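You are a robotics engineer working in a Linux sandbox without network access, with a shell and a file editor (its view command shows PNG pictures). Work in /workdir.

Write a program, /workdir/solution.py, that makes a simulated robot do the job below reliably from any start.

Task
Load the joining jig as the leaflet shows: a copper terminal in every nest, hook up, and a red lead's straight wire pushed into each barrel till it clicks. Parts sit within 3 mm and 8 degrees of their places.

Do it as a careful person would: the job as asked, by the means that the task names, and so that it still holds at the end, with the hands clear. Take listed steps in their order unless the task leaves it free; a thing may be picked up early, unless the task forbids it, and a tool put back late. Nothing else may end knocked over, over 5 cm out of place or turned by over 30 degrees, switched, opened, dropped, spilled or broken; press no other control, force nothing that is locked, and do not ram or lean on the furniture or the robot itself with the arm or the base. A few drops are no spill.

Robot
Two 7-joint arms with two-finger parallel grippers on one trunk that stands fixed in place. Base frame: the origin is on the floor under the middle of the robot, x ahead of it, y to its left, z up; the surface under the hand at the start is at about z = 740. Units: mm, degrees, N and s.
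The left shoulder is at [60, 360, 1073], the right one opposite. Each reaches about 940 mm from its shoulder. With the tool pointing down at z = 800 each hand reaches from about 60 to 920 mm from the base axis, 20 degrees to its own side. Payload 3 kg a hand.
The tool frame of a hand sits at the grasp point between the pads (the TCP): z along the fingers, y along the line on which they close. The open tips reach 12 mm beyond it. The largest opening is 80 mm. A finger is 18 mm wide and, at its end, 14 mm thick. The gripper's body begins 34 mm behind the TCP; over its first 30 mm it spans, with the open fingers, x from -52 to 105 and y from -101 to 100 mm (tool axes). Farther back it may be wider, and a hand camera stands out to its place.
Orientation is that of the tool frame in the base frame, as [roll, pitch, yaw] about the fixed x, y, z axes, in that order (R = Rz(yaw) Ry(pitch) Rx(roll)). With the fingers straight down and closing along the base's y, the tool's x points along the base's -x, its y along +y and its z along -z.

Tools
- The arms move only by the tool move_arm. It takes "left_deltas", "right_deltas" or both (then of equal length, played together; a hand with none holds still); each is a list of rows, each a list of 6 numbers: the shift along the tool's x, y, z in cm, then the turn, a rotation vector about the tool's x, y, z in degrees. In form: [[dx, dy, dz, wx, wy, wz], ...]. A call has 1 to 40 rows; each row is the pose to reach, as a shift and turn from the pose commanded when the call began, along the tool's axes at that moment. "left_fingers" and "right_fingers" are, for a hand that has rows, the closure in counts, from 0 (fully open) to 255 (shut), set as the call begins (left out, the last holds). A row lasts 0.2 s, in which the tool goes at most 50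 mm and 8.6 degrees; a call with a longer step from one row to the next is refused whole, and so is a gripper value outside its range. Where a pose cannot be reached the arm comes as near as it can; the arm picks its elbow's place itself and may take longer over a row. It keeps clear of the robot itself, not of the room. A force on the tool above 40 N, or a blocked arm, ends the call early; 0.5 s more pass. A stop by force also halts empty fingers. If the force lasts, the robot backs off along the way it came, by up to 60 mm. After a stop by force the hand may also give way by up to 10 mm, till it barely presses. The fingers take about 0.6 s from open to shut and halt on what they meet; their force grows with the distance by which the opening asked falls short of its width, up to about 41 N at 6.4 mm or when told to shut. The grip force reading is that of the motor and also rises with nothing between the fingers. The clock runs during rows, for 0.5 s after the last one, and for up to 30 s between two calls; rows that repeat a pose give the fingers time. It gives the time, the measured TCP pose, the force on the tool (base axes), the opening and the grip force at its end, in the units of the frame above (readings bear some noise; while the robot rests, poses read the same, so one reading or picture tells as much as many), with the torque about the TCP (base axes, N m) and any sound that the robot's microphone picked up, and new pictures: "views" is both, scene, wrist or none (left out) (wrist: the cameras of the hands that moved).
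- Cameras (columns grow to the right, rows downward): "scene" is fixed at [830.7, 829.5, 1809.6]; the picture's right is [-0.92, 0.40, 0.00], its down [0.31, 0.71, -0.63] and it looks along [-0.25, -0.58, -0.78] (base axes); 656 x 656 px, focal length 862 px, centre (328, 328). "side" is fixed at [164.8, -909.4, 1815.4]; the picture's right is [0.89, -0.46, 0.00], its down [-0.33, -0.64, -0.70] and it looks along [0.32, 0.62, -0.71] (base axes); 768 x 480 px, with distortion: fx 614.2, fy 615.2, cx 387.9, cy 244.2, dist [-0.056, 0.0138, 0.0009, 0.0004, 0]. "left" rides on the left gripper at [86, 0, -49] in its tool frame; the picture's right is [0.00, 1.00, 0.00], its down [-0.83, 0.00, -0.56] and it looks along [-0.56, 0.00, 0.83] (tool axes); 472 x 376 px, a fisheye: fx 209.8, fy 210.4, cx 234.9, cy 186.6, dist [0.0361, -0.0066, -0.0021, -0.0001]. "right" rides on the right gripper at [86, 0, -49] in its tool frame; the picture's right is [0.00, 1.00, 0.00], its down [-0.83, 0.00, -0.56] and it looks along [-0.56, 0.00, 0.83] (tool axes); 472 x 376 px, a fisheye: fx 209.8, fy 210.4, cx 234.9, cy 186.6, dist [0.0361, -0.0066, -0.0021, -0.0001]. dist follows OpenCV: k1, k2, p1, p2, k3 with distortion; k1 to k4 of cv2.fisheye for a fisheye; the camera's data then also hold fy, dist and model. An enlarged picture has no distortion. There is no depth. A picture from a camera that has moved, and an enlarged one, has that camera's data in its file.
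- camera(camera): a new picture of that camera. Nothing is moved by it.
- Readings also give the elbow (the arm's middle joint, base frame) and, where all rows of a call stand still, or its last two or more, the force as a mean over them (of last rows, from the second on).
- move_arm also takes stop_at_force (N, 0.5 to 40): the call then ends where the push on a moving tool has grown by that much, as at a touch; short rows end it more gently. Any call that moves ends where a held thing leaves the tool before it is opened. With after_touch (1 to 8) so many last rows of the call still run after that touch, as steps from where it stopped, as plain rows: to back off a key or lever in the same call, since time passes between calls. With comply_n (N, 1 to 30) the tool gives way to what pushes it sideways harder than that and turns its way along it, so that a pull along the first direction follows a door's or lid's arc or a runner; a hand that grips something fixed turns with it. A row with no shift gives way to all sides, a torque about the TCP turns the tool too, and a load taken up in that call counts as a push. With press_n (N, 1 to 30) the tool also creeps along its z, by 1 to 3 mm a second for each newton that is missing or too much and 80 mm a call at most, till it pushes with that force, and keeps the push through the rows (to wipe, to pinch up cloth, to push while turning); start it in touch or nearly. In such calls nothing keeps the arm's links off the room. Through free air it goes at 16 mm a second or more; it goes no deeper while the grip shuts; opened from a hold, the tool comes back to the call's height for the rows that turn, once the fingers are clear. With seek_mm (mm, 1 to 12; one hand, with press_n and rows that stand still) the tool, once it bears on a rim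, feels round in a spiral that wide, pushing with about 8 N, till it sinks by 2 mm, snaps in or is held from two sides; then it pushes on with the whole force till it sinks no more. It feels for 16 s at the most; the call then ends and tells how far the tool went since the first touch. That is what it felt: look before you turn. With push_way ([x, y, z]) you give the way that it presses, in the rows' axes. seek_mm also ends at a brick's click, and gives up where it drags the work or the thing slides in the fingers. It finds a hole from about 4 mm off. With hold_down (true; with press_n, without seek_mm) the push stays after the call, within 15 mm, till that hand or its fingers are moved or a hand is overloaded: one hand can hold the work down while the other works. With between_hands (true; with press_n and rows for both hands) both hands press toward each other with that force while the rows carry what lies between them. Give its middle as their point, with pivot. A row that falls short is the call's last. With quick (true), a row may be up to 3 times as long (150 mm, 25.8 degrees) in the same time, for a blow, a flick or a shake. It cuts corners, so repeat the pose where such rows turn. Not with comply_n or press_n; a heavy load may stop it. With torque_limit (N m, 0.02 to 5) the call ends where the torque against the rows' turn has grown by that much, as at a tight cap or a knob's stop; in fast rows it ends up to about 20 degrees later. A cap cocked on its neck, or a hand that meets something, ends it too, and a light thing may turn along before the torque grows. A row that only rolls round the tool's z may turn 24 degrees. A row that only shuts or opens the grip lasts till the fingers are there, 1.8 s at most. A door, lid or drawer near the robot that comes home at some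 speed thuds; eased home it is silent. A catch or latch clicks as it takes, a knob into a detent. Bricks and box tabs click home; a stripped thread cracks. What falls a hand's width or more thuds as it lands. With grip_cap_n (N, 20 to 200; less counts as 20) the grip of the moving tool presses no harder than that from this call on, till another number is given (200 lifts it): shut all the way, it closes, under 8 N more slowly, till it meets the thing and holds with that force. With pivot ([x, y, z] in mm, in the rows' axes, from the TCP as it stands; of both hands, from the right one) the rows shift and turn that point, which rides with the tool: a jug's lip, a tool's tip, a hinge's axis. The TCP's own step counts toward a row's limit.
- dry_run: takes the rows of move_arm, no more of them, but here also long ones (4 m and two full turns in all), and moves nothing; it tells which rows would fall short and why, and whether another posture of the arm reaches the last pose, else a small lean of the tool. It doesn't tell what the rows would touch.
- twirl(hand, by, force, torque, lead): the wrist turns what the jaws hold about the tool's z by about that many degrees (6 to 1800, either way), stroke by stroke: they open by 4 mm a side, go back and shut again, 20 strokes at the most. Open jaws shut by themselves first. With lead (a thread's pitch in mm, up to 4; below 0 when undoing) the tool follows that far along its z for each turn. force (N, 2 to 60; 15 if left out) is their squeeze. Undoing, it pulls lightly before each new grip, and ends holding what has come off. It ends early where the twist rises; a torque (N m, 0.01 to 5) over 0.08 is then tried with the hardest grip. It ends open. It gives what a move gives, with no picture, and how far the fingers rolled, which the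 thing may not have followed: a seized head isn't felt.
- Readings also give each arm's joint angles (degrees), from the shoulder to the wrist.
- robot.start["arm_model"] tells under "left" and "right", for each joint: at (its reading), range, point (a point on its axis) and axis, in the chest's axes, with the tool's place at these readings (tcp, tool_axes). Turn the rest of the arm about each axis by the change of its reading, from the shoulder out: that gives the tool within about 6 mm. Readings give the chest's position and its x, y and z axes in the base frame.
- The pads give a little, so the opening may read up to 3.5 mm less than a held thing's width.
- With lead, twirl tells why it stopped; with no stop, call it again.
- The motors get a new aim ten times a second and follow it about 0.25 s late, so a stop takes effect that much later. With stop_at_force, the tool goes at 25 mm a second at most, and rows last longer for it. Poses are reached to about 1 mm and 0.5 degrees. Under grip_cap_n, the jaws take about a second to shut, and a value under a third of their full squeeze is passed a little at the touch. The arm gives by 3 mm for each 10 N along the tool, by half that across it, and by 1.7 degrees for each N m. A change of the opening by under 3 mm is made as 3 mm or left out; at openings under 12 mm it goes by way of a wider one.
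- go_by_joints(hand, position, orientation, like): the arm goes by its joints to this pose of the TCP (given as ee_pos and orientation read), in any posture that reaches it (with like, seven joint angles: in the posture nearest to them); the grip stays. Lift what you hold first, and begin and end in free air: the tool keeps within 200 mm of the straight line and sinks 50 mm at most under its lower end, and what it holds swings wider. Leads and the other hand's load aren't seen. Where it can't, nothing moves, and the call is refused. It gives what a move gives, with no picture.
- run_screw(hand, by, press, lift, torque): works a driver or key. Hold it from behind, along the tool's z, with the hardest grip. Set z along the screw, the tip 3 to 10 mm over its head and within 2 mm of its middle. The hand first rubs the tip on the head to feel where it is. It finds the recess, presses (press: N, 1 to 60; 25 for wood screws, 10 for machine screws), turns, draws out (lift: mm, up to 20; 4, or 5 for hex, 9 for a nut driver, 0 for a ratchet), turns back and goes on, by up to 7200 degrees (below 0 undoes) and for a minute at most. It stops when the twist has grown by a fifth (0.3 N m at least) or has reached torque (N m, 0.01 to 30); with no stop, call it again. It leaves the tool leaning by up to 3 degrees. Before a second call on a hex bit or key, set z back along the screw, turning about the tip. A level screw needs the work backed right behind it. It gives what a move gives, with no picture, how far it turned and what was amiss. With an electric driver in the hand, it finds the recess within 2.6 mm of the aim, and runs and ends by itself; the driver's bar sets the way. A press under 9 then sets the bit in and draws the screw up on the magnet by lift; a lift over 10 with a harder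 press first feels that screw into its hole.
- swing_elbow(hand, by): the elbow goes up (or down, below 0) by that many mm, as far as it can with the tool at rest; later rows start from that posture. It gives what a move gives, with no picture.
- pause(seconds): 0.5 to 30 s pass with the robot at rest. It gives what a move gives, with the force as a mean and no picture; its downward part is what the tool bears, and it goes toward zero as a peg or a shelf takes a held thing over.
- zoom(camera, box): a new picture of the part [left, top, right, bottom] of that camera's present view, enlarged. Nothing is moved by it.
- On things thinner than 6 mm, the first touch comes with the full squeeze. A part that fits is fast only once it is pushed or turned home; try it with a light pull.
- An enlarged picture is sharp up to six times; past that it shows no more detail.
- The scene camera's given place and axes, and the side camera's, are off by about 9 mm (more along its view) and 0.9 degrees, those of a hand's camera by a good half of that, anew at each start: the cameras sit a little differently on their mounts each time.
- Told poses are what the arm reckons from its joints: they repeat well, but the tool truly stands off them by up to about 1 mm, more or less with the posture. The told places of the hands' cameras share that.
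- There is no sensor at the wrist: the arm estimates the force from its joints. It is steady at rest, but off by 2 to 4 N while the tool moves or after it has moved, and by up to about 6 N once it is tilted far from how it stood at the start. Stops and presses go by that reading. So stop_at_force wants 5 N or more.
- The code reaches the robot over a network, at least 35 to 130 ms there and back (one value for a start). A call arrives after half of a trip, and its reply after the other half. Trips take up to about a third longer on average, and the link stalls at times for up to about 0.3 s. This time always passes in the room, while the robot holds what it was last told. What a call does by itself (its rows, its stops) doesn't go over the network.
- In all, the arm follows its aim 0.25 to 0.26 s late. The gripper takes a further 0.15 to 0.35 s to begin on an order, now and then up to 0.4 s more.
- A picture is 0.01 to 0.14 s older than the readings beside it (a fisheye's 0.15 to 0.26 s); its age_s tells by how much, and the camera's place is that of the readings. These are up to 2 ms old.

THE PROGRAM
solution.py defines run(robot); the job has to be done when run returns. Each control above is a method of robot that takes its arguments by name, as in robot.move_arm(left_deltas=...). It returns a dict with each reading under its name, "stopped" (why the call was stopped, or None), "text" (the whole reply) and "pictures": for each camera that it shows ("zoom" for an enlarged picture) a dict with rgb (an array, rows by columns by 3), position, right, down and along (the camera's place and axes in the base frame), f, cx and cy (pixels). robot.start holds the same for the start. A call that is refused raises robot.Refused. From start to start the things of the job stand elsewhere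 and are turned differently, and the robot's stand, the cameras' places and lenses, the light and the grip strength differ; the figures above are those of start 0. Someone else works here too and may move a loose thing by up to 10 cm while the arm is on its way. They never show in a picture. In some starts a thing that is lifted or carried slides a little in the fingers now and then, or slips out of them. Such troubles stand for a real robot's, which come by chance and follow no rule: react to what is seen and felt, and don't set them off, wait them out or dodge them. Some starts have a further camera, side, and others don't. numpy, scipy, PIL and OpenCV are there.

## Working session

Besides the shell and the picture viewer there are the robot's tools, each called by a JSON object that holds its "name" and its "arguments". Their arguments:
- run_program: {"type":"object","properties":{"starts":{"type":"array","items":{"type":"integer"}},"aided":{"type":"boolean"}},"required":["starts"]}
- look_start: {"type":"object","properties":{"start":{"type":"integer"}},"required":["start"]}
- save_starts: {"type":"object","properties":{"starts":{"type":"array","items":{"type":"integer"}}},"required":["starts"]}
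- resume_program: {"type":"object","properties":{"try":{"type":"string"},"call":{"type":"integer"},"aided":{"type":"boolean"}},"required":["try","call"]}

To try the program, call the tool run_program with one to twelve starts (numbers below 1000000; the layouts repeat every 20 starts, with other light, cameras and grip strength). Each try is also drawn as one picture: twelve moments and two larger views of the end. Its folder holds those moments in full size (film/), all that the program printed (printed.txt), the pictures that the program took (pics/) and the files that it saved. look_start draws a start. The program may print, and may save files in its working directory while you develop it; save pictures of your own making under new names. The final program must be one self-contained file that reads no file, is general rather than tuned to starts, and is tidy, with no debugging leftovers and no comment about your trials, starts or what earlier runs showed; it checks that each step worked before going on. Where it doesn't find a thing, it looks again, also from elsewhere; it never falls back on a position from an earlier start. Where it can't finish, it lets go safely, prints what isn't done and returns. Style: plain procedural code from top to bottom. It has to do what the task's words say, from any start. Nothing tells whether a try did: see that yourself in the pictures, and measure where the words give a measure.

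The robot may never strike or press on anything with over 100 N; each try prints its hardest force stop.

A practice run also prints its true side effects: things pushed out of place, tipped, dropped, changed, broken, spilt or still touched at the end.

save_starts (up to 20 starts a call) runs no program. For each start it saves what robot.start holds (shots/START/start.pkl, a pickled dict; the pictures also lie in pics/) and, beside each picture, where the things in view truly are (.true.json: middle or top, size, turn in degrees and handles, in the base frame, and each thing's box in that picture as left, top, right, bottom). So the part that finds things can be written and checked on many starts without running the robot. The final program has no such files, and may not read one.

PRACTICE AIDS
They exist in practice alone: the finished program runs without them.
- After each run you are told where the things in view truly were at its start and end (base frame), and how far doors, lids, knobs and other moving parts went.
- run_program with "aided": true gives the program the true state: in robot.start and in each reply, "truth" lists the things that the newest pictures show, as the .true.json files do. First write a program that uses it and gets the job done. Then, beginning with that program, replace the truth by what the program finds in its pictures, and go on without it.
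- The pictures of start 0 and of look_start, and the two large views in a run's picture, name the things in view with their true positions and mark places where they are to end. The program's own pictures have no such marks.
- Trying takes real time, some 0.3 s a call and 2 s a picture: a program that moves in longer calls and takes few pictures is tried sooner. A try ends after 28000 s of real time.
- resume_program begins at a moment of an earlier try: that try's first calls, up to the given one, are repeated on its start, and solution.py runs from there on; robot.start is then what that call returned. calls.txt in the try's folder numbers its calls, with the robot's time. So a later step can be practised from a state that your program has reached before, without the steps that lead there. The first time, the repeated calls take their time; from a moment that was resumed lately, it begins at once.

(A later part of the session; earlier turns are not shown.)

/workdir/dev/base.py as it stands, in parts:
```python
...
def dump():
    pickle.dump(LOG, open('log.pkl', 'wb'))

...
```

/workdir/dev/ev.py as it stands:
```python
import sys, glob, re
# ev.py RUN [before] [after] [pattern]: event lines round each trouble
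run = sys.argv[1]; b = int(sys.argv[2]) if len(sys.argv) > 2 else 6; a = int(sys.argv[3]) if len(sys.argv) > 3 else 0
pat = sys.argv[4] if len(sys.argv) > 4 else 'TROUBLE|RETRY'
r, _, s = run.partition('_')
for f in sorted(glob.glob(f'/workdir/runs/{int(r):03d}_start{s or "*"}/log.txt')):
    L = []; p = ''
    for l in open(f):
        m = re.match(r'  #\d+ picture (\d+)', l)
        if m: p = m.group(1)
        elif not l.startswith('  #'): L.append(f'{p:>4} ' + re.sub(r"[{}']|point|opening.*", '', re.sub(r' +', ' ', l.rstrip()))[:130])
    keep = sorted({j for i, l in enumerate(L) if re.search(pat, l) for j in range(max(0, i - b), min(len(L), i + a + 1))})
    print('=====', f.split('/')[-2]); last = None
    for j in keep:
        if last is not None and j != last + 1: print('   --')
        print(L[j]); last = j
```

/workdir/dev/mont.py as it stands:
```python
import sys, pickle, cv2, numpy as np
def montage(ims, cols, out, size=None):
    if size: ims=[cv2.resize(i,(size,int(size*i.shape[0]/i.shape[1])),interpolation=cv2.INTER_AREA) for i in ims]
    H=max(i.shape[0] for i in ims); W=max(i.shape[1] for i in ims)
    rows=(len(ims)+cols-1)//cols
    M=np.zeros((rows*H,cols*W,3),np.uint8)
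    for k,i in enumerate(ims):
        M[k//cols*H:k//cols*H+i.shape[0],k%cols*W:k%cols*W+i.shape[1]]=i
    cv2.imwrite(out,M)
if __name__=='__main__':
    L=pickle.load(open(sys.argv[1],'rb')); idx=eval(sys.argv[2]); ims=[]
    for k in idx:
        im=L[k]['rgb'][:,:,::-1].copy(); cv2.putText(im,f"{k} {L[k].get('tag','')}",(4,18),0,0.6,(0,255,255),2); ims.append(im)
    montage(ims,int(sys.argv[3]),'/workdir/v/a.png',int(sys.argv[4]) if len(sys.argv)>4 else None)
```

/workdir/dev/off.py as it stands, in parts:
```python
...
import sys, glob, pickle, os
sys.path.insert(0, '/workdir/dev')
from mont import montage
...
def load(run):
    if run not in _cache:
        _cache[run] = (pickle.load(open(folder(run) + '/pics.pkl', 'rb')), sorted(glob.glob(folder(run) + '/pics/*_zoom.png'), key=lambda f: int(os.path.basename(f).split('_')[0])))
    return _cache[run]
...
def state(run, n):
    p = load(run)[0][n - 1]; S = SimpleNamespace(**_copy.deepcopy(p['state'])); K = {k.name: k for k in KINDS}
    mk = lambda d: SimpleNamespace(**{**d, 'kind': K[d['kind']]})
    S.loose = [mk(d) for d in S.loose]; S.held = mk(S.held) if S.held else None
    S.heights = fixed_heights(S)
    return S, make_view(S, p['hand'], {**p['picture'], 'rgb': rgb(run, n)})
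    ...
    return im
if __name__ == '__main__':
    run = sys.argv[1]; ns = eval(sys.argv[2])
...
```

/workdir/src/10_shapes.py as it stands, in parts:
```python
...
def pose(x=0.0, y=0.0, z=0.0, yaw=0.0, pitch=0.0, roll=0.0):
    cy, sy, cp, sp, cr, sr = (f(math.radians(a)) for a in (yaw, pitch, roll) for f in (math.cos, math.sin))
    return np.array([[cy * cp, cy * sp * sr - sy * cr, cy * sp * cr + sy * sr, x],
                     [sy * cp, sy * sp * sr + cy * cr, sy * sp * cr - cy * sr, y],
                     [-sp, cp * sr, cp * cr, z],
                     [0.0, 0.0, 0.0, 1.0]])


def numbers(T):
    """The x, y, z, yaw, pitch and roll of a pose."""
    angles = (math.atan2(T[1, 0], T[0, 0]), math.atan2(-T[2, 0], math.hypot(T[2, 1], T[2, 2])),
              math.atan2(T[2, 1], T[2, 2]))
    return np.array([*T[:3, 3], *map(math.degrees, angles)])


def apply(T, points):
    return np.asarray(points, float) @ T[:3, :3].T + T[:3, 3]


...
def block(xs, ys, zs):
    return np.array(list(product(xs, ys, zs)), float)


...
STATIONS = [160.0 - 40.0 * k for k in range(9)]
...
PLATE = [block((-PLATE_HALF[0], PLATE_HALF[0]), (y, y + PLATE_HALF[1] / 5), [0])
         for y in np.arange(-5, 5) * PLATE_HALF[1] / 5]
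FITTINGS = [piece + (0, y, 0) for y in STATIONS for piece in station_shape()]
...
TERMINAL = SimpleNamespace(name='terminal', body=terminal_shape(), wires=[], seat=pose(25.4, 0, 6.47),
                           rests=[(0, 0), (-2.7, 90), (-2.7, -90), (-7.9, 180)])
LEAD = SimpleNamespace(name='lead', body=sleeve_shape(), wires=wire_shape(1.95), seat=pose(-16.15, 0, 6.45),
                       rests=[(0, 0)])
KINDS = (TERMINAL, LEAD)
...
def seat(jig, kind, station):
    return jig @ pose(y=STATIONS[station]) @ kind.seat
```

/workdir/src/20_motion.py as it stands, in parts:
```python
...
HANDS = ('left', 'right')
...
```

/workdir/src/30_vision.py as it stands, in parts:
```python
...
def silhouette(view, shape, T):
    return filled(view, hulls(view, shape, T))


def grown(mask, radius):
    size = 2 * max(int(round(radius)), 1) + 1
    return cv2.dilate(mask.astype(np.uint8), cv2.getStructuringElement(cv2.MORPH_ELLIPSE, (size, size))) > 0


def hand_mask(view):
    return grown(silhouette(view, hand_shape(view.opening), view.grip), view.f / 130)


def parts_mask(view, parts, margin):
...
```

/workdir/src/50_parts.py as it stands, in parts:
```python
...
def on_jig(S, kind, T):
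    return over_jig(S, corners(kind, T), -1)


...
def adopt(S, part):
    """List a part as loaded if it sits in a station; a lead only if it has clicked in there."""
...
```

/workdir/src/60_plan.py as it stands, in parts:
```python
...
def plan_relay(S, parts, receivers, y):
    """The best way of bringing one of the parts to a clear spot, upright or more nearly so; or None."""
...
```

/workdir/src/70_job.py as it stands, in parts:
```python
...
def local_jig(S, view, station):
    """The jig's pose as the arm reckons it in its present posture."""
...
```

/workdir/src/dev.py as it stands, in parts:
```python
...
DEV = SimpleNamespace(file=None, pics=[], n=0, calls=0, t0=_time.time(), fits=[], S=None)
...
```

```bash
cd /workdir && python3 dev/ev.py 22_106 4 12 'TROUBLE' | cut -c1-150 | head -60; python3 dev/off.py 22_106 "[72,73,74,75,76,77]" 3 520 1
```

```text
===== 022_start106
  47 local_jig 2 [ 0.21 -0.26 -0.24 -0.03 0.07 -0.01] 0.95
  47 sits terminal 2 [-0.24 -0.06 0.1 -1.94 -1.97 1.3 ] 0.73 0.92
  47 PLAN terminal 3 left [778. 265. 745. -20. 0. 0.] direct : (9.6, 0, 4.5), turn: 0, pitch: 0, roll: 0, 
  48 sight_part terminal [ 1.2 0.74 0.04 -1.09 -0.12 -0.1 ] roll -0.1 0.93 0.95
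  48 TROUBLE load terminal 3 the part slipped out of the fingers (call 136)
  49 local_jig 0 [-0.6 -0.73 0.7 -0. 0.23 0.03] 0.97
  49 sits terminal 0 [ 1.21 -0.37 0.03 0.51 -0.88 4.61] 0.77 0.91
  49 sits lead 0 [-0.68 -0.16 0.44 -0.1 -1.21 -1.94] 0.94 0.94
  52 recognise terminal [785.3 264.7 744.4 -21. 0.1 0.1] 0.98 0.97
  52 surveyed 14 loose, lost 0
  52 PLAN terminal 3 left [802. 203. 745. 1. 0. 0.] direct : (9.6, 0, 4.5), turn: 0, pitch: 0, roll: 0, 
  53 sight_part terminal [-0.1 0.49 0.01 -0.04 -0.02 -0.03] roll -0.0 1.0 0.96
  54 held terminal [ 1.05 0.01 0.03 -0.03 -1.39 -0.05] 0.92
  54 held tight terminal [ 0.01 0.02 0.69 -0.01 -0. 0.01] 0.91
  54 local_jig 3 [ 0.14 -0.1 -0.04 -0.04 -0.07 -0.02] 0.93
  54 bed_down 0.69
  54 wall at 0.26 drop 0.4
   --
  67 local_jig 7 [ 0.2 -0.25 0.43 -0.05 0.05 -0.07] 0.95
  67 sits terminal 7 [ 0.17 -0.27 -0.13 -0.7 -1.91 0.96] 0.69 0.91
  67 PLAN terminal 8 left [785. 265. 744. -21. 0. 0.] direct : (9.6, 0, 4.5), turn: 0, pitch: -10, roll: 0, 
  68 sight_part terminal [ 1.36 -1.47 0.06 -0.29 -0.14 -0.02] roll 0.0 0.99 0.96
  68 TROUBLE load terminal 8 the part slipped out of the fingers (call 224)
  69 local_jig 3 [0.81 0.55 0.24 0.07 0.08 0.01] 0.98
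  69 sits terminal 3 [-0.05 0.14 0.13 0.52 -2.14 3.2 ] 0.81 0.93
  70 local_jig 4 [ 0.59 0.76 0.03 0.01 0.02 -0.01] 0.98
  70 sits terminal 4 [ 0.05 0.44 0.07 0.86 -2.34 2.96] 0.82 0.93
  71 local_jig 5 [ 0.09 0.81 -0.21 0. -0.01 0.02] 0.98
  71 sits terminal 5 [ 0.09 0.25 0.08 0.96 -2.16 3.4 ] 0.83 0.94
  74 recognise terminal [703. 118.2 758.3 -73.9 -13.8 61.2] 0.92 0.91
  74 surveyed 9 loose, lost 0
  74 PLAN terminal 8 left [703. 118. 758. -74. -14. 61.] relay : (-12, 0, 0), turn: -18, pitch: 36, roll: 0, 
  75 sight_part terminal [ 0.07 -0.99 0. -0.46 0.02 -0.24] roll 61.0 0.92 0.91
  75 PLAN lead 1 right [ 795. -349. 746. -5. -0. 0.] direct : (0, 0, 0), turn: 0, pitch: 0, roll: 0, 
  76 sight_part lead [ 0.38 -0.19 0.08 -0.02 -0.16 -1.28] roll -1.3 0.94 0.95
```

View /workdir/v/a.png

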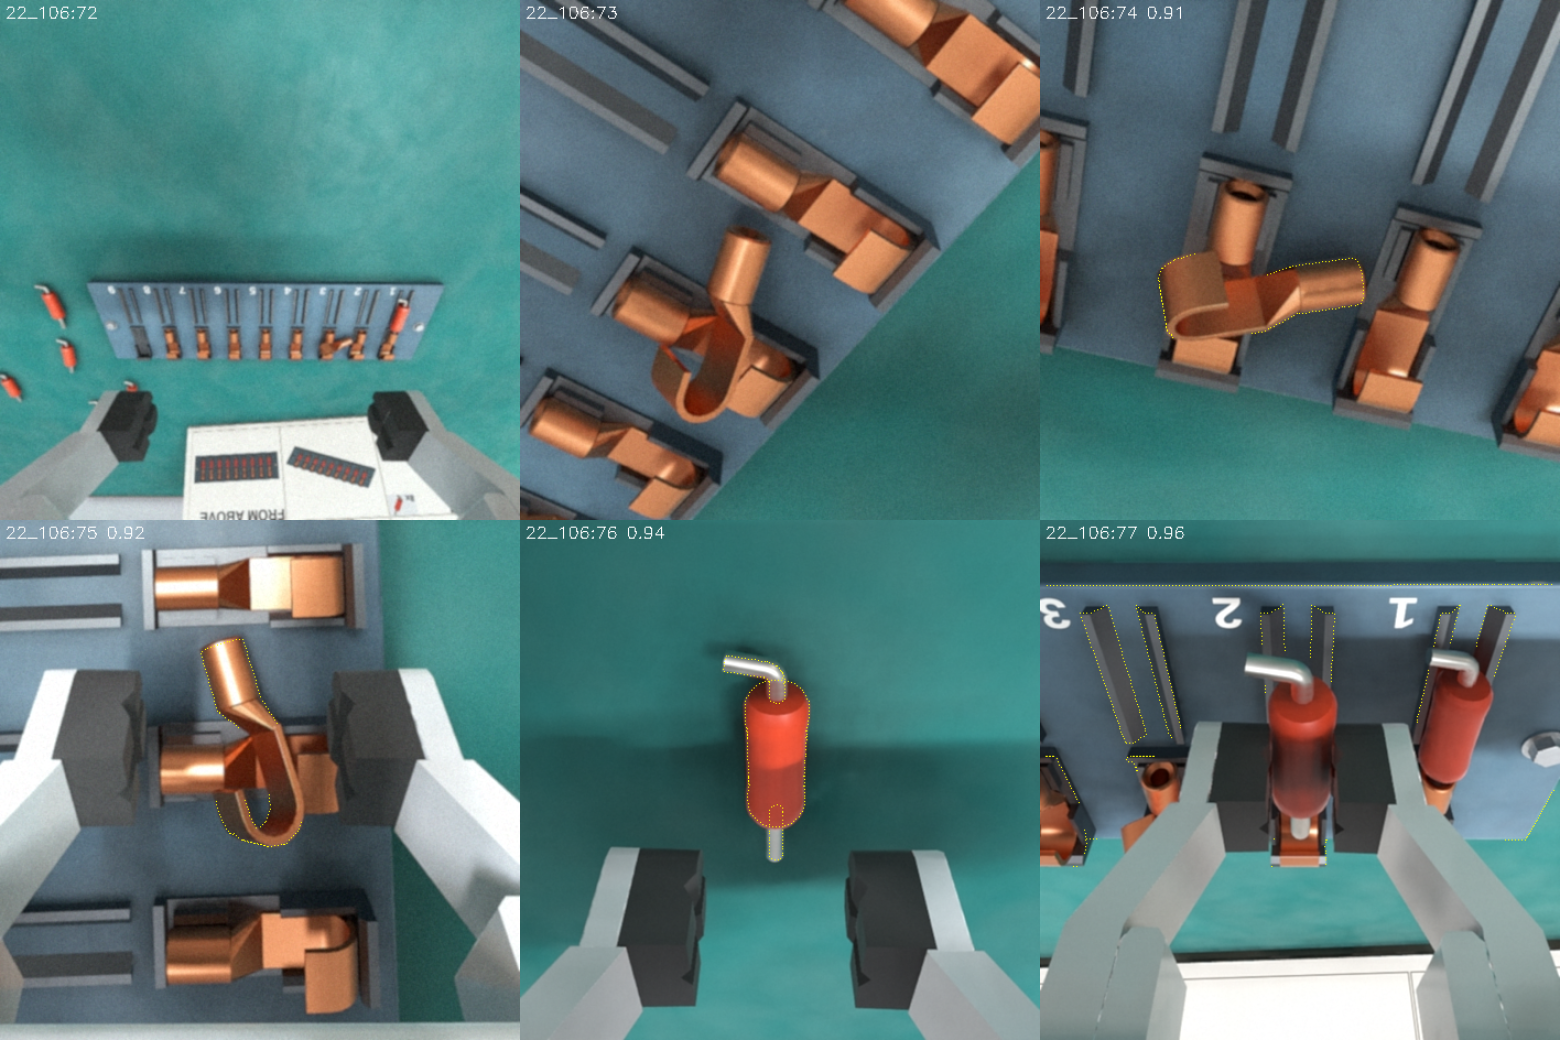

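```bash
cd /workdir && nproc && cat > dev/rest.py <<'E'
"""plausible resting poses of strays on a loaded jig -> dev/rest.pkl"""
import sys; sys.path.insert(0,'/workdir/dev')
from off import *
from multiprocessing import Pool
R=0.5
def fine(loaded):
    H=np.full((400,1000),-10.0,np.float32)
    def put(p):
        c=np.round((p[:,:2]+(100,250))/R).astype(np.int32); m=np.zeros(H.shape,np.uint8)
        cv2.fillConvexPoly(m,cv2.convexHull(c[:,::-1].copy()),1); H[m>0]=np.maximum(H[m>0],p[:,2].max())
    put(np.vstack(PLATE))
    for p in FITTINGS: put(p)
    for k in KINDS:
        for s in loaded[k.name]:
            T=seat(pose(),k,s)
            if k is LEAD:
                for w,h in((6.3,0),(5.4,3.2),(3.2,5.5),(1.5,6.3)): put(apply(T,block((-16,16),(-w,w),[h])))
                for p in k.wires: put(apply(T,p))
            else:
                for w,h in((5,0),(4.3,2.5),(2.5,4.3),(1,5)): put(apply(T,block((-20.4,-6.8),(-w,w),[h])))
                put(apply(T,block((-6.8,-3),(-4,4),[2])))
                for p in k.body[2:]: put(apply(T,p))
    return H
def job(i):
    rng=np.random.default_rng(i); kind=KINDS[i%2]
    n=int(rng.integers(2,9))
    loaded={'terminal':set(range(n)),'lead':{0}} if kind is TERMINAL else {'terminal':set(range(9)),'lead':set(range(n))}
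    H=fine(loaded)
    pts=np.vstack([np.linspace(a,b,int(norm(b-a)/1.5)+2) for p in kind.body+kind.wires for a,b in combinations(p[rng.permutation(len(p))[:14]],2)])
    pts=np.vstack([pts[rng.permutation(len(pts))[:900]],np.vstack(kind.body+kind.wires)])
    com=np.array([-3.,0,-0.3]) if kind is TERMINAL else np.array([0.,-0.2,0])
    def f(v):
        T=pose(v[0],v[1],0,*v[2:])@pose(*-com); w=apply(T,pts); c=np.round((w[:,:2]+(100,250))/R).astype(int)
        return (H[np.clip(c[:,0],0,399),np.clip(c[:,1],0,999)]-w[:,2]).max()
    v=np.array([rng.uniform(-48,48),rng.uniform(STATIONS[n]-15,185),rng.normal(0,50),0,rng.choice([0,0,90,-90,180] if kind is TERMINAL else [0,0,-60,180])+rng.normal(0,15)]); z=f(v)
    for it in range(1500):
        d=rng.normal(0,1,5)*(0.3,0.3,1,2,3)*rng.choice([0.3,1,2]); z2=f(v+d)
        if z2<z-0.12*norm(d[:2])-0.01*abs(d[2]): v,z=v+d,z2
    return kind.name,loaded,pose(v[0],v[1],z,*v[2:])@pose(*-com)
if __name__=='__main__':
    out=Pool(4).map(job,range(240)); pickle.dump(out,open('/workdir/dev/rest.pkl','wb'))
    for k,l,T in out[:16]: print(k,numbers(T).round(0))
E
cat > dev/cov4.py <<'E'
import sys,time; sys.path.insert(0,'/workdir/dev')
from off import *
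from multiprocessing import Pool
cases=pickle.load(open('/workdir/dev/rest.pkl','rb'))
S0,_=state(sys.argv[1] if len(sys.argv)>1 else '22_106',74)
def job(i):
    k,loaded,T=cases[i]; S=_copy.copy(S0); S.missed=[]; S.loaded=loaded; kind={x.name:x for x in KINDS}[k]
    part=SimpleNamespace(kind=kind,pose=S.jig@T,relays=0,gauged=True)
    S.loose=[p for p in S0.loose if not on_jig(S,p.kind,p.pose)]+[part]
    if adopt(S,part) or T[2,3]<2: return None
    t=time.process_time(); plan=plan_relay(S,[part],HANDS,T[1,3])
    return (k,bool(plan),time.process_time()-t,plan and (plan.grasp.point,plan.grasp.turn,plan.grasp.pitch,plan.grasp.roll,round(plan.grasp.opening)))
if __name__=='__main__':
    res=Pool(4).map(job,range(len(cases)),1); pickle.dump(res,open('/workdir/dev/cov4.pkl','wb'))
    for k in ('terminal','lead'):
        r=[x for x in res if x and x[0]==k]; print(k,sum(x[1] for x in r),'/',len(r),'max s',round(max(x[2] for x in r),1))
    for i,x in enumerate(res):
        if x and not x[1]: print(i,x[0],len(cases[i][1][x[0]]),numbers(cases[i][2]).round(0))
E
time python3 dev/rest.py; time OMP_NUM_THREADS=1 python3 dev/cov4.py
```

```text
2
terminal [  3. -16.   6. -31.   5.   0.]
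lead [-21.  16.   6. -11.  -0.  -5.]
terminal [-17. -40.   9.  11.  -3.  91.]
lead [ 47. -88.  13.  35. -12.   8.]
terminal [  25.  -57.   15.   25.  -31. -155.]
lead [  5. 140.   6. -31.   0. -72.]
terminal [ -5.  78.   7. 118.  -6.  11.]
lead [ 15.  54.  10. -39. -15. -18.]
terminal [  19. -133.    8.    5.   -8.   47.]
lead [  9. 104.   6.  -7.   0. -53.]
terminal [  53.  144.    3.   14.   12. -145.]
lead [-42. 143.   6. -12.  -0. -54.]
terminal [-16. -28.   7.  -5.  -5. -20.]
lead [ -36. -147.    6.    2.    0.    1.]
terminal [ -9. 101.   5.   7.  -0.  -0.]
lead [-8. 64.  6.  9. -0. 20.]
real	0m20.699s
user	0m40.863s
sys	0m0.067s
multiprocessing.pool.RemoteTraceback: 
"""
Traceback (most recent call last):
  File "/workdir/dev/cov4.py", line 7, in job
    k,loaded,T=cases[i]; S=_copy.copy(S0); S.missed=[]; S.loaded=loaded; kind={x.name:x for x in KINDS}[k]
                           ^^^^^
NameError: name '_copy' is not defined
"""

The above exception was the direct cause of the following exception:

Traceback (most recent call last):
  File "/workdir/dev/cov4.py", line 14, in <module>
    res=Pool(4).map(job,range(len(cases)),1); pickle.dump(res,open('/workdir/dev/cov4.pkl','wb'))
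NameError: name '_copy' is not defined

real	0m0.582s
user	0m0.480s
sys	0m0.142s
```

```bash
cd /workdir && sed -i 's/^from off import \*/from off import *\nimport copy as _copy/; s/Pool(4)/Pool(2)/' dev/cov4.py && time OMP_NUM_THREADS=1 python3 dev/cov4.py
```

```text
terminal 89 / 120 max s 1.3
lead 72 / 119 max s 1.4
0 terminal 7 [  3. -16.   6. -31.   5.   0.]
1 lead 5 [-21.  16.   6. -11.  -0.  -5.]
3 lead 7 [ 47. -88.  13.  35. -12.   8.]
5 lead 6 [  5. 140.   6. -31.   0. -72.]
7 lead 8 [ 15.  54.  10. -39. -15. -18.]
9 lead 4 [  9. 104.   6.  -7.   0. -53.]
10 terminal 7 [  53.  144.    3.   14.   12. -145.]
15 lead 8 [-8. 64.  6.  9. -0. 20.]
19 lead 6 [-10.  14.   6.   2.   0.   5.]
22 terminal 7 [36. 15.  5.  7. -0. -0.]
25 lead 5 [ 13. 105.   6.  -3.   0.  20.]
26 terminal 8 [  2. 145.   8.  -9.  -7. 180.]
27 lead 2 [ 34. 138.   6.  20.   0. 156.]
29 lead 8 [-17. -24.   6. -10.  -0. 179.]
31 lead 5 [ 23.  25.   6.  -7.  -0. -36.]
35 lead 2 [ 58.  92.   4. -35.  21. 152.]
36 terminal 4 [ 22.  49.  14.  -6. -25. -47.]
41 lead 6 [ 16.  54.  10. -46. -15. -19.]
45 lead 8 [ 15. -93.  10.  41. -16. -19.]
53 lead 7 [ -6. -57.   6.  -8.  -0.  18.]
55 lead 8 [39. 24.  6. -3. -0.  0.]
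56 terminal 4 [ 44. 139.   6. -20.  -3. -91.]
62 terminal 5 [ 15. 144.   9.  25. -12.  91.]
66 terminal 8 [ 29.  58.   6.  12.  -3. -92.]
67 lead 7 [  52.   15.    5.  -22.    7. -108.]
70 terminal 6 [ 18. 178.   6.  21.  -3. -92.]
71 lead 8 [  19.   58.    6.   20.   -0. -144.]
73 lead 7 [ -3.  20.   6.  18.  -0. -54.]
76 terminal 5 [ 17.  94.   7.  28.   4. -87.]
77 lead 2 [ 26. 141.   6. -20.   0. -18.]
87 lead 6 [-31. -23.   6.  -9.   0.  18.]
89 lead 8 [ -5. -19.   6.  26.  -0. -69.]
90 terminal 6 [ 34. 101.  15. -46. -25. 143.]
93 lead 8 [  51.   94.   10.  -45.   -4. -107.]
96 terminal 7 [ 20.  20.  11. -29. -18. 147.]
101 lead 4 [ -31.   56.    6.   16.   -0. -123.]
104 terminal 6 [  9. 136.   6. 165.  -0. -90.]
105 lead 3 [ 23.  33.  10.  72. -17. -13.]
108 terminal 2 [ 25. 141.   6. -11.  -3. -92.]
112 terminal 3 [  30.   79.   11.  -63.  -18. -165.]
114 terminal 3 [ 16. 112.   8.  29. -10. -73.]
117 lead 2 [-22. 142.   6.  18.  -0. -36.]
119 lead 4 [  13.   98.    6.   18.    0. -164.]
120 terminal 4 [ 27.  44.  11. -62. -17. -36.]
122 terminal 8 [  37. -104.    8.    4.   -8. -180.]
125 lead 5 [ 49. 105.   7.  26.   8.  85.]
130 terminal 7 [ 14. -77.  10. -69. -14. 135.]
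135 lead 5 [  14.  176.    6. -172.    0.  -52.]
141 lead 4 [-17. 182.   6. -10.  -0.  18.]
142 terminal 2 [  4. 137.   6.   9.  -3.  92.]
149 lead 4 [-12.  25.   6.  -7.  -0. -18.]
152 terminal 6 [ 26. 124.  12.  86.   3. -32.]
155 lead 2 [-21. 139.   6. -20.   0. -70.]
156 terminal 8 [  7.  25.   8.  -4.  -8. 180.]
159 lead 8 [-19. -18.   6.  19.  -0.  -0.]
161 lead 8 [ 17. -64.   6.   6.  -0. -56.]
166 terminal 8 [  0. 176.   6.  -8.  -3. -92.]
167 lead 7 [ 11. -24.  10. -35. -14. -18.]
170 terminal 7 [-15. 165.  12. -53. -21. 124.]
172 terminal 4 [ -15.  136.    8.    9.   -8. -180.]
173 lead 7 [ 37. 102.   6. -19.   0.  22.]
175 lead 7 [  4.  20.   6. -32.   0. -72.]
177 lead 6 [-14.  22.   6. -20.   0. -53.]
181 lead 6 [ -7. 105.   7.  -2.   4.  52.]
182 terminal 7 [ 41.  56.   8.  13.  -8. 180.]
190 terminal 4 [  36.   99.    8.  -12.   -8. -180.]
191 lead 2 [ -20.  146.    6.   -0.    0. -137.]
198 terminal 4 [ 25.  98.   7.  18.  -7. -66.]
202 terminal 3 [   9.   92.    9.  -12.  -12. -144.]
205 lead 5 [26. 38. 10. 86. -2. 52.]
207 lead 2 [  8. 145.   6.   6.   0. -90.]
215 lead 8 [  3. 100.   6.  30.   0. -56.]
222 terminal 4 [ -3. 132.   8.  -4.  -7. -44.]
231 lead 3 [ 8. 26.  6. -3.  0. 31.]
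233 lead 2 [ -3. 141.   6.  25.  -0. -63.]
235 lead 6 [ 36. -97.   6. -11.   0.   0.]
238 terminal 6 [ -5. 145.   8.  -2.  -8. 180.]
239 lead 7 [-35. -20.   6.  17.   0.  18.]
real	0m59.981s
user	1m57.480s
sys	0m0.114s
```

```bash
cd /workdir && cat > dev/sit.py <<'E'
import sys,re; sys.path.insert(0,'/workdir/dev')
from off import *
from multiprocessing import Pool
DEV.file=open('/dev/null','w')
def job(f):
    run=f.split('/')[-2]; run=f"{int(run[:3])}_{run.split('start')[1]}"; out=[]; p=0
    for l in open(f):
        m=re.match(r'  #\d+ picture (\d+)',l)
        if m:p=int(m.group(1))
        if l.startswith('sits'):
            kind={k.name:k for k in KINDS}[l.split()[1]]; st=int(l.split()[2])
            s=l.split(']')[1].split()
            if p%3 and float(s[1])>0.88 and float(s[0])>0.68: continue
            S,view=state(run,p); jig=local_jig(S,view,st); place=seat(jig,kind,st)
            others=[(o,seat(jig,o,k)) for o in KINDS for k in S.loaded[o.name] if o is not kind or k!=st]
            hidden=hand_mask(view)|parts_mask(view,others,0.5)
            sh=np.array(re.search(r'\[(.*)\]',l).group(1).split(),float); T=place@pose(*sh)
            m=silhouette(view,kind.body[:1],T)&~hidden
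            out.append((run,p,kind.name,st,float(s[0]),float(s[1]),round((m&grown(view.warm,1)).sum()/max(m.sum(),1),2),int(m.sum())))
    return out
if __name__=='__main__':
    res=sum(Pool(2).map(job,sorted(glob.glob('/workdir/runs/01[5-9]*/log.txt')+glob.glob('/workdir/runs/02*/log.txt')),1),[])
    for k in ('terminal','lead'):
        r=sorted([x for x in res if x[2]==k],key=lambda x:x[6]); print(k,len(r)); [print(x) for x in r[:10]]
E
time OMP_NUM_THREADS=1 python3 dev/sit.py; python3 - <<'E'
import glob,re
for f in sorted(glob.glob('/workdir/runs/01[3-9]*/log.txt')+glob.glob('/workdir/runs/022*/log.txt')):
    t=open(f).read()
    if 'INJECT' in t: continue
    L=[l for l in t.split('\n') if not l.startswith('  #')]
    for i,l in enumerate(L):
        if 'slipped' in l:
            r=next((x for x in L[i:i+40] if x.startswith('recognise')),'')
            print(f.split('/')[-2],l[8:26],'|',L[i-1][:22],'|',r[10:75])
E
```

```text
terminal 376
('22_100', 59, 'terminal', 5, 0.51, 0.74, np.float64(0.56), 2905)
('15_26', 196, 'terminal', 0, 0.52, 0.81, np.float64(0.65), 964)
('15_27', 186, 'terminal', 7, 0.82, 0.92, np.float64(0.89), 1040)
('15_27', 192, 'terminal', 1, 0.85, 0.92, np.float64(0.89), 1035)
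('15_27', 189, 'terminal', 4, 0.83, 0.92, np.float64(0.9), 1045)
('16_46', 108, 'terminal', 0, 0.66, 0.89, np.float64(0.9), 957)
('22_104', 93, 'terminal', 8, 0.83, 0.91, np.float64(0.9), 1017)
('22_105', 114, 'terminal', 8, 0.84, 0.9, np.float64(0.9), 1038)
('22_103', 93, 'terminal', 8, 0.82, 0.91, np.float64(0.91), 1022)
('15_27', 120, 'terminal', 5, 0.87, 0.93, np.float64(0.92), 2021)
lead 371
('15_26', 196, 'lead', 0, 0.76, 0.82, np.float64(0.9), 1949)
('15_26', 39, 'lead', 0, 0.95, 0.91, np.float64(1.0), 1877)
('15_26', 189, 'lead', 7, 0.95, 0.91, np.float64(1.0), 2064)
('15_26', 192, 'lead', 4, 0.96, 0.93, np.float64(1.0), 2105)
('15_26', 195, 'lead', 1, 0.95, 0.86, np.float64(1.0), 1881)
('15_26', 201, 'lead', 7, 0.96, 0.94, np.float64(1.0), 2109)
('15_26', 204, 'lead', 4, 0.94, 0.92, np.float64(1.0), 2120)
('15_26', 207, 'lead', 1, 0.95, 0.94, np.float64(1.0), 2104)
('15_27', 39, 'lead', 0, 0.94, 0.95, np.float64(1.0), 1809)
('15_27', 114, 'lead', 2, 0.93, 0.95, np.float64(1.0), 1784)
013_start21 terminal 7 the par | sight_part terminal [  | terminal [566.3 -24.  745.7  10.3  -2.4 -90.6] 0.56 0.88
013_start37 terminal 8 the par | sight_part terminal [- | 
014_start21 terminal 8 the par | sight_part terminal [  | terminal [889.1 158.3 743.9  17.2  -0.1   0.6] 0.97 0.99
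014_start22 terminal 6 the par | sight_part terminal [  | terminal [642.  166.3 745.3 -11.6  -0.1  -0.1] 0.99 0.99
014_start22 terminal 7 the par | sight_part terminal [  | terminal [536.  227.  745.    8.3  -0.1  -0. ] 0.99 0.99
016_start46 load terminal 1 th | sight_part terminal [  | terminal [584.3 186.1 744.5  -0.6  -0.2  -0.2] 0.99 0.99
016_start46 load terminal 5 th | sight_part terminal [  | terminal [569.6 420.7 744.6   7.4   0.1  -0.3] 0.99 0.99
019_start53 load terminal 7 th | sight_part terminal [  | terminal [548.5  83.6 744.5 -73.2   0.1  -0.1] 0.98 0.97
019_start69 load terminal 3 th | sight_part terminal [- | terminal [472.6  33.  745.8   5.8  -2.7 -89.6] 0.85 0.87
019_start69 load terminal 7 th | sight_part terminal [- | terminal [457.5  88.9 746.1   3.4  -2.6 -89.4] 0.84 0.86
019_start69 load terminal 8 th | sight_part terminal [  | terminal [ 459.3 -190.8  746.1    1.4   -2.5  -90.7] 0.84 0.89
022_start100 load lead 6 the pa | sight_part terminal [- | terminal [598.  -56.6 757.2  -7.9  12.7  -0.1] 0.75 0.6
022_start100 load lead 6 the pa | sight_part terminal [  | terminal [597.  -58.8 760.1   0.1  22.2   0.3] 0.81 0.89
022_start102 load terminal 4 th | sight_part terminal [  | terminal [ 500.   -10.3  748.   -67.1   -7.9 -179.9] 0.95 0.99
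022_start105 load terminal 2 th | sight_part terminal [  | terminal [500.8 206.8 746.1  -8.   -2.7  90.2] 0.84 0.84
022_start105 load terminal 7 th | sight_part terminal [  | terminal [457.  162.9 745.2  -9.5  -0.1  -0.2] 0.99 0.99
022_start106 load terminal 3 th | sight_part terminal [  | terminal [785.3 264.7 744.4 -21.    0.1   0.1] 0.98 0.97
022_start106 load terminal 8 th | sight_part terminal [  | terminal [703.  118.2 758.3 -73.9 -13.8  61.2] 0.92 0.91
022_start110 load terminal 5 th | sight_part terminal [  | terminal [578.4  15.9 745.1   7.5  -0.2   0.2] 0.98 0.94
022_start110 load terminal 8 th | sight_part terminal [  | terminal [888.4 157.5 744.9  26.2   0.1   0.4] 0.79 0.48
real	0m37.682s
user	1m10.805s
sys	0m2.312s
```

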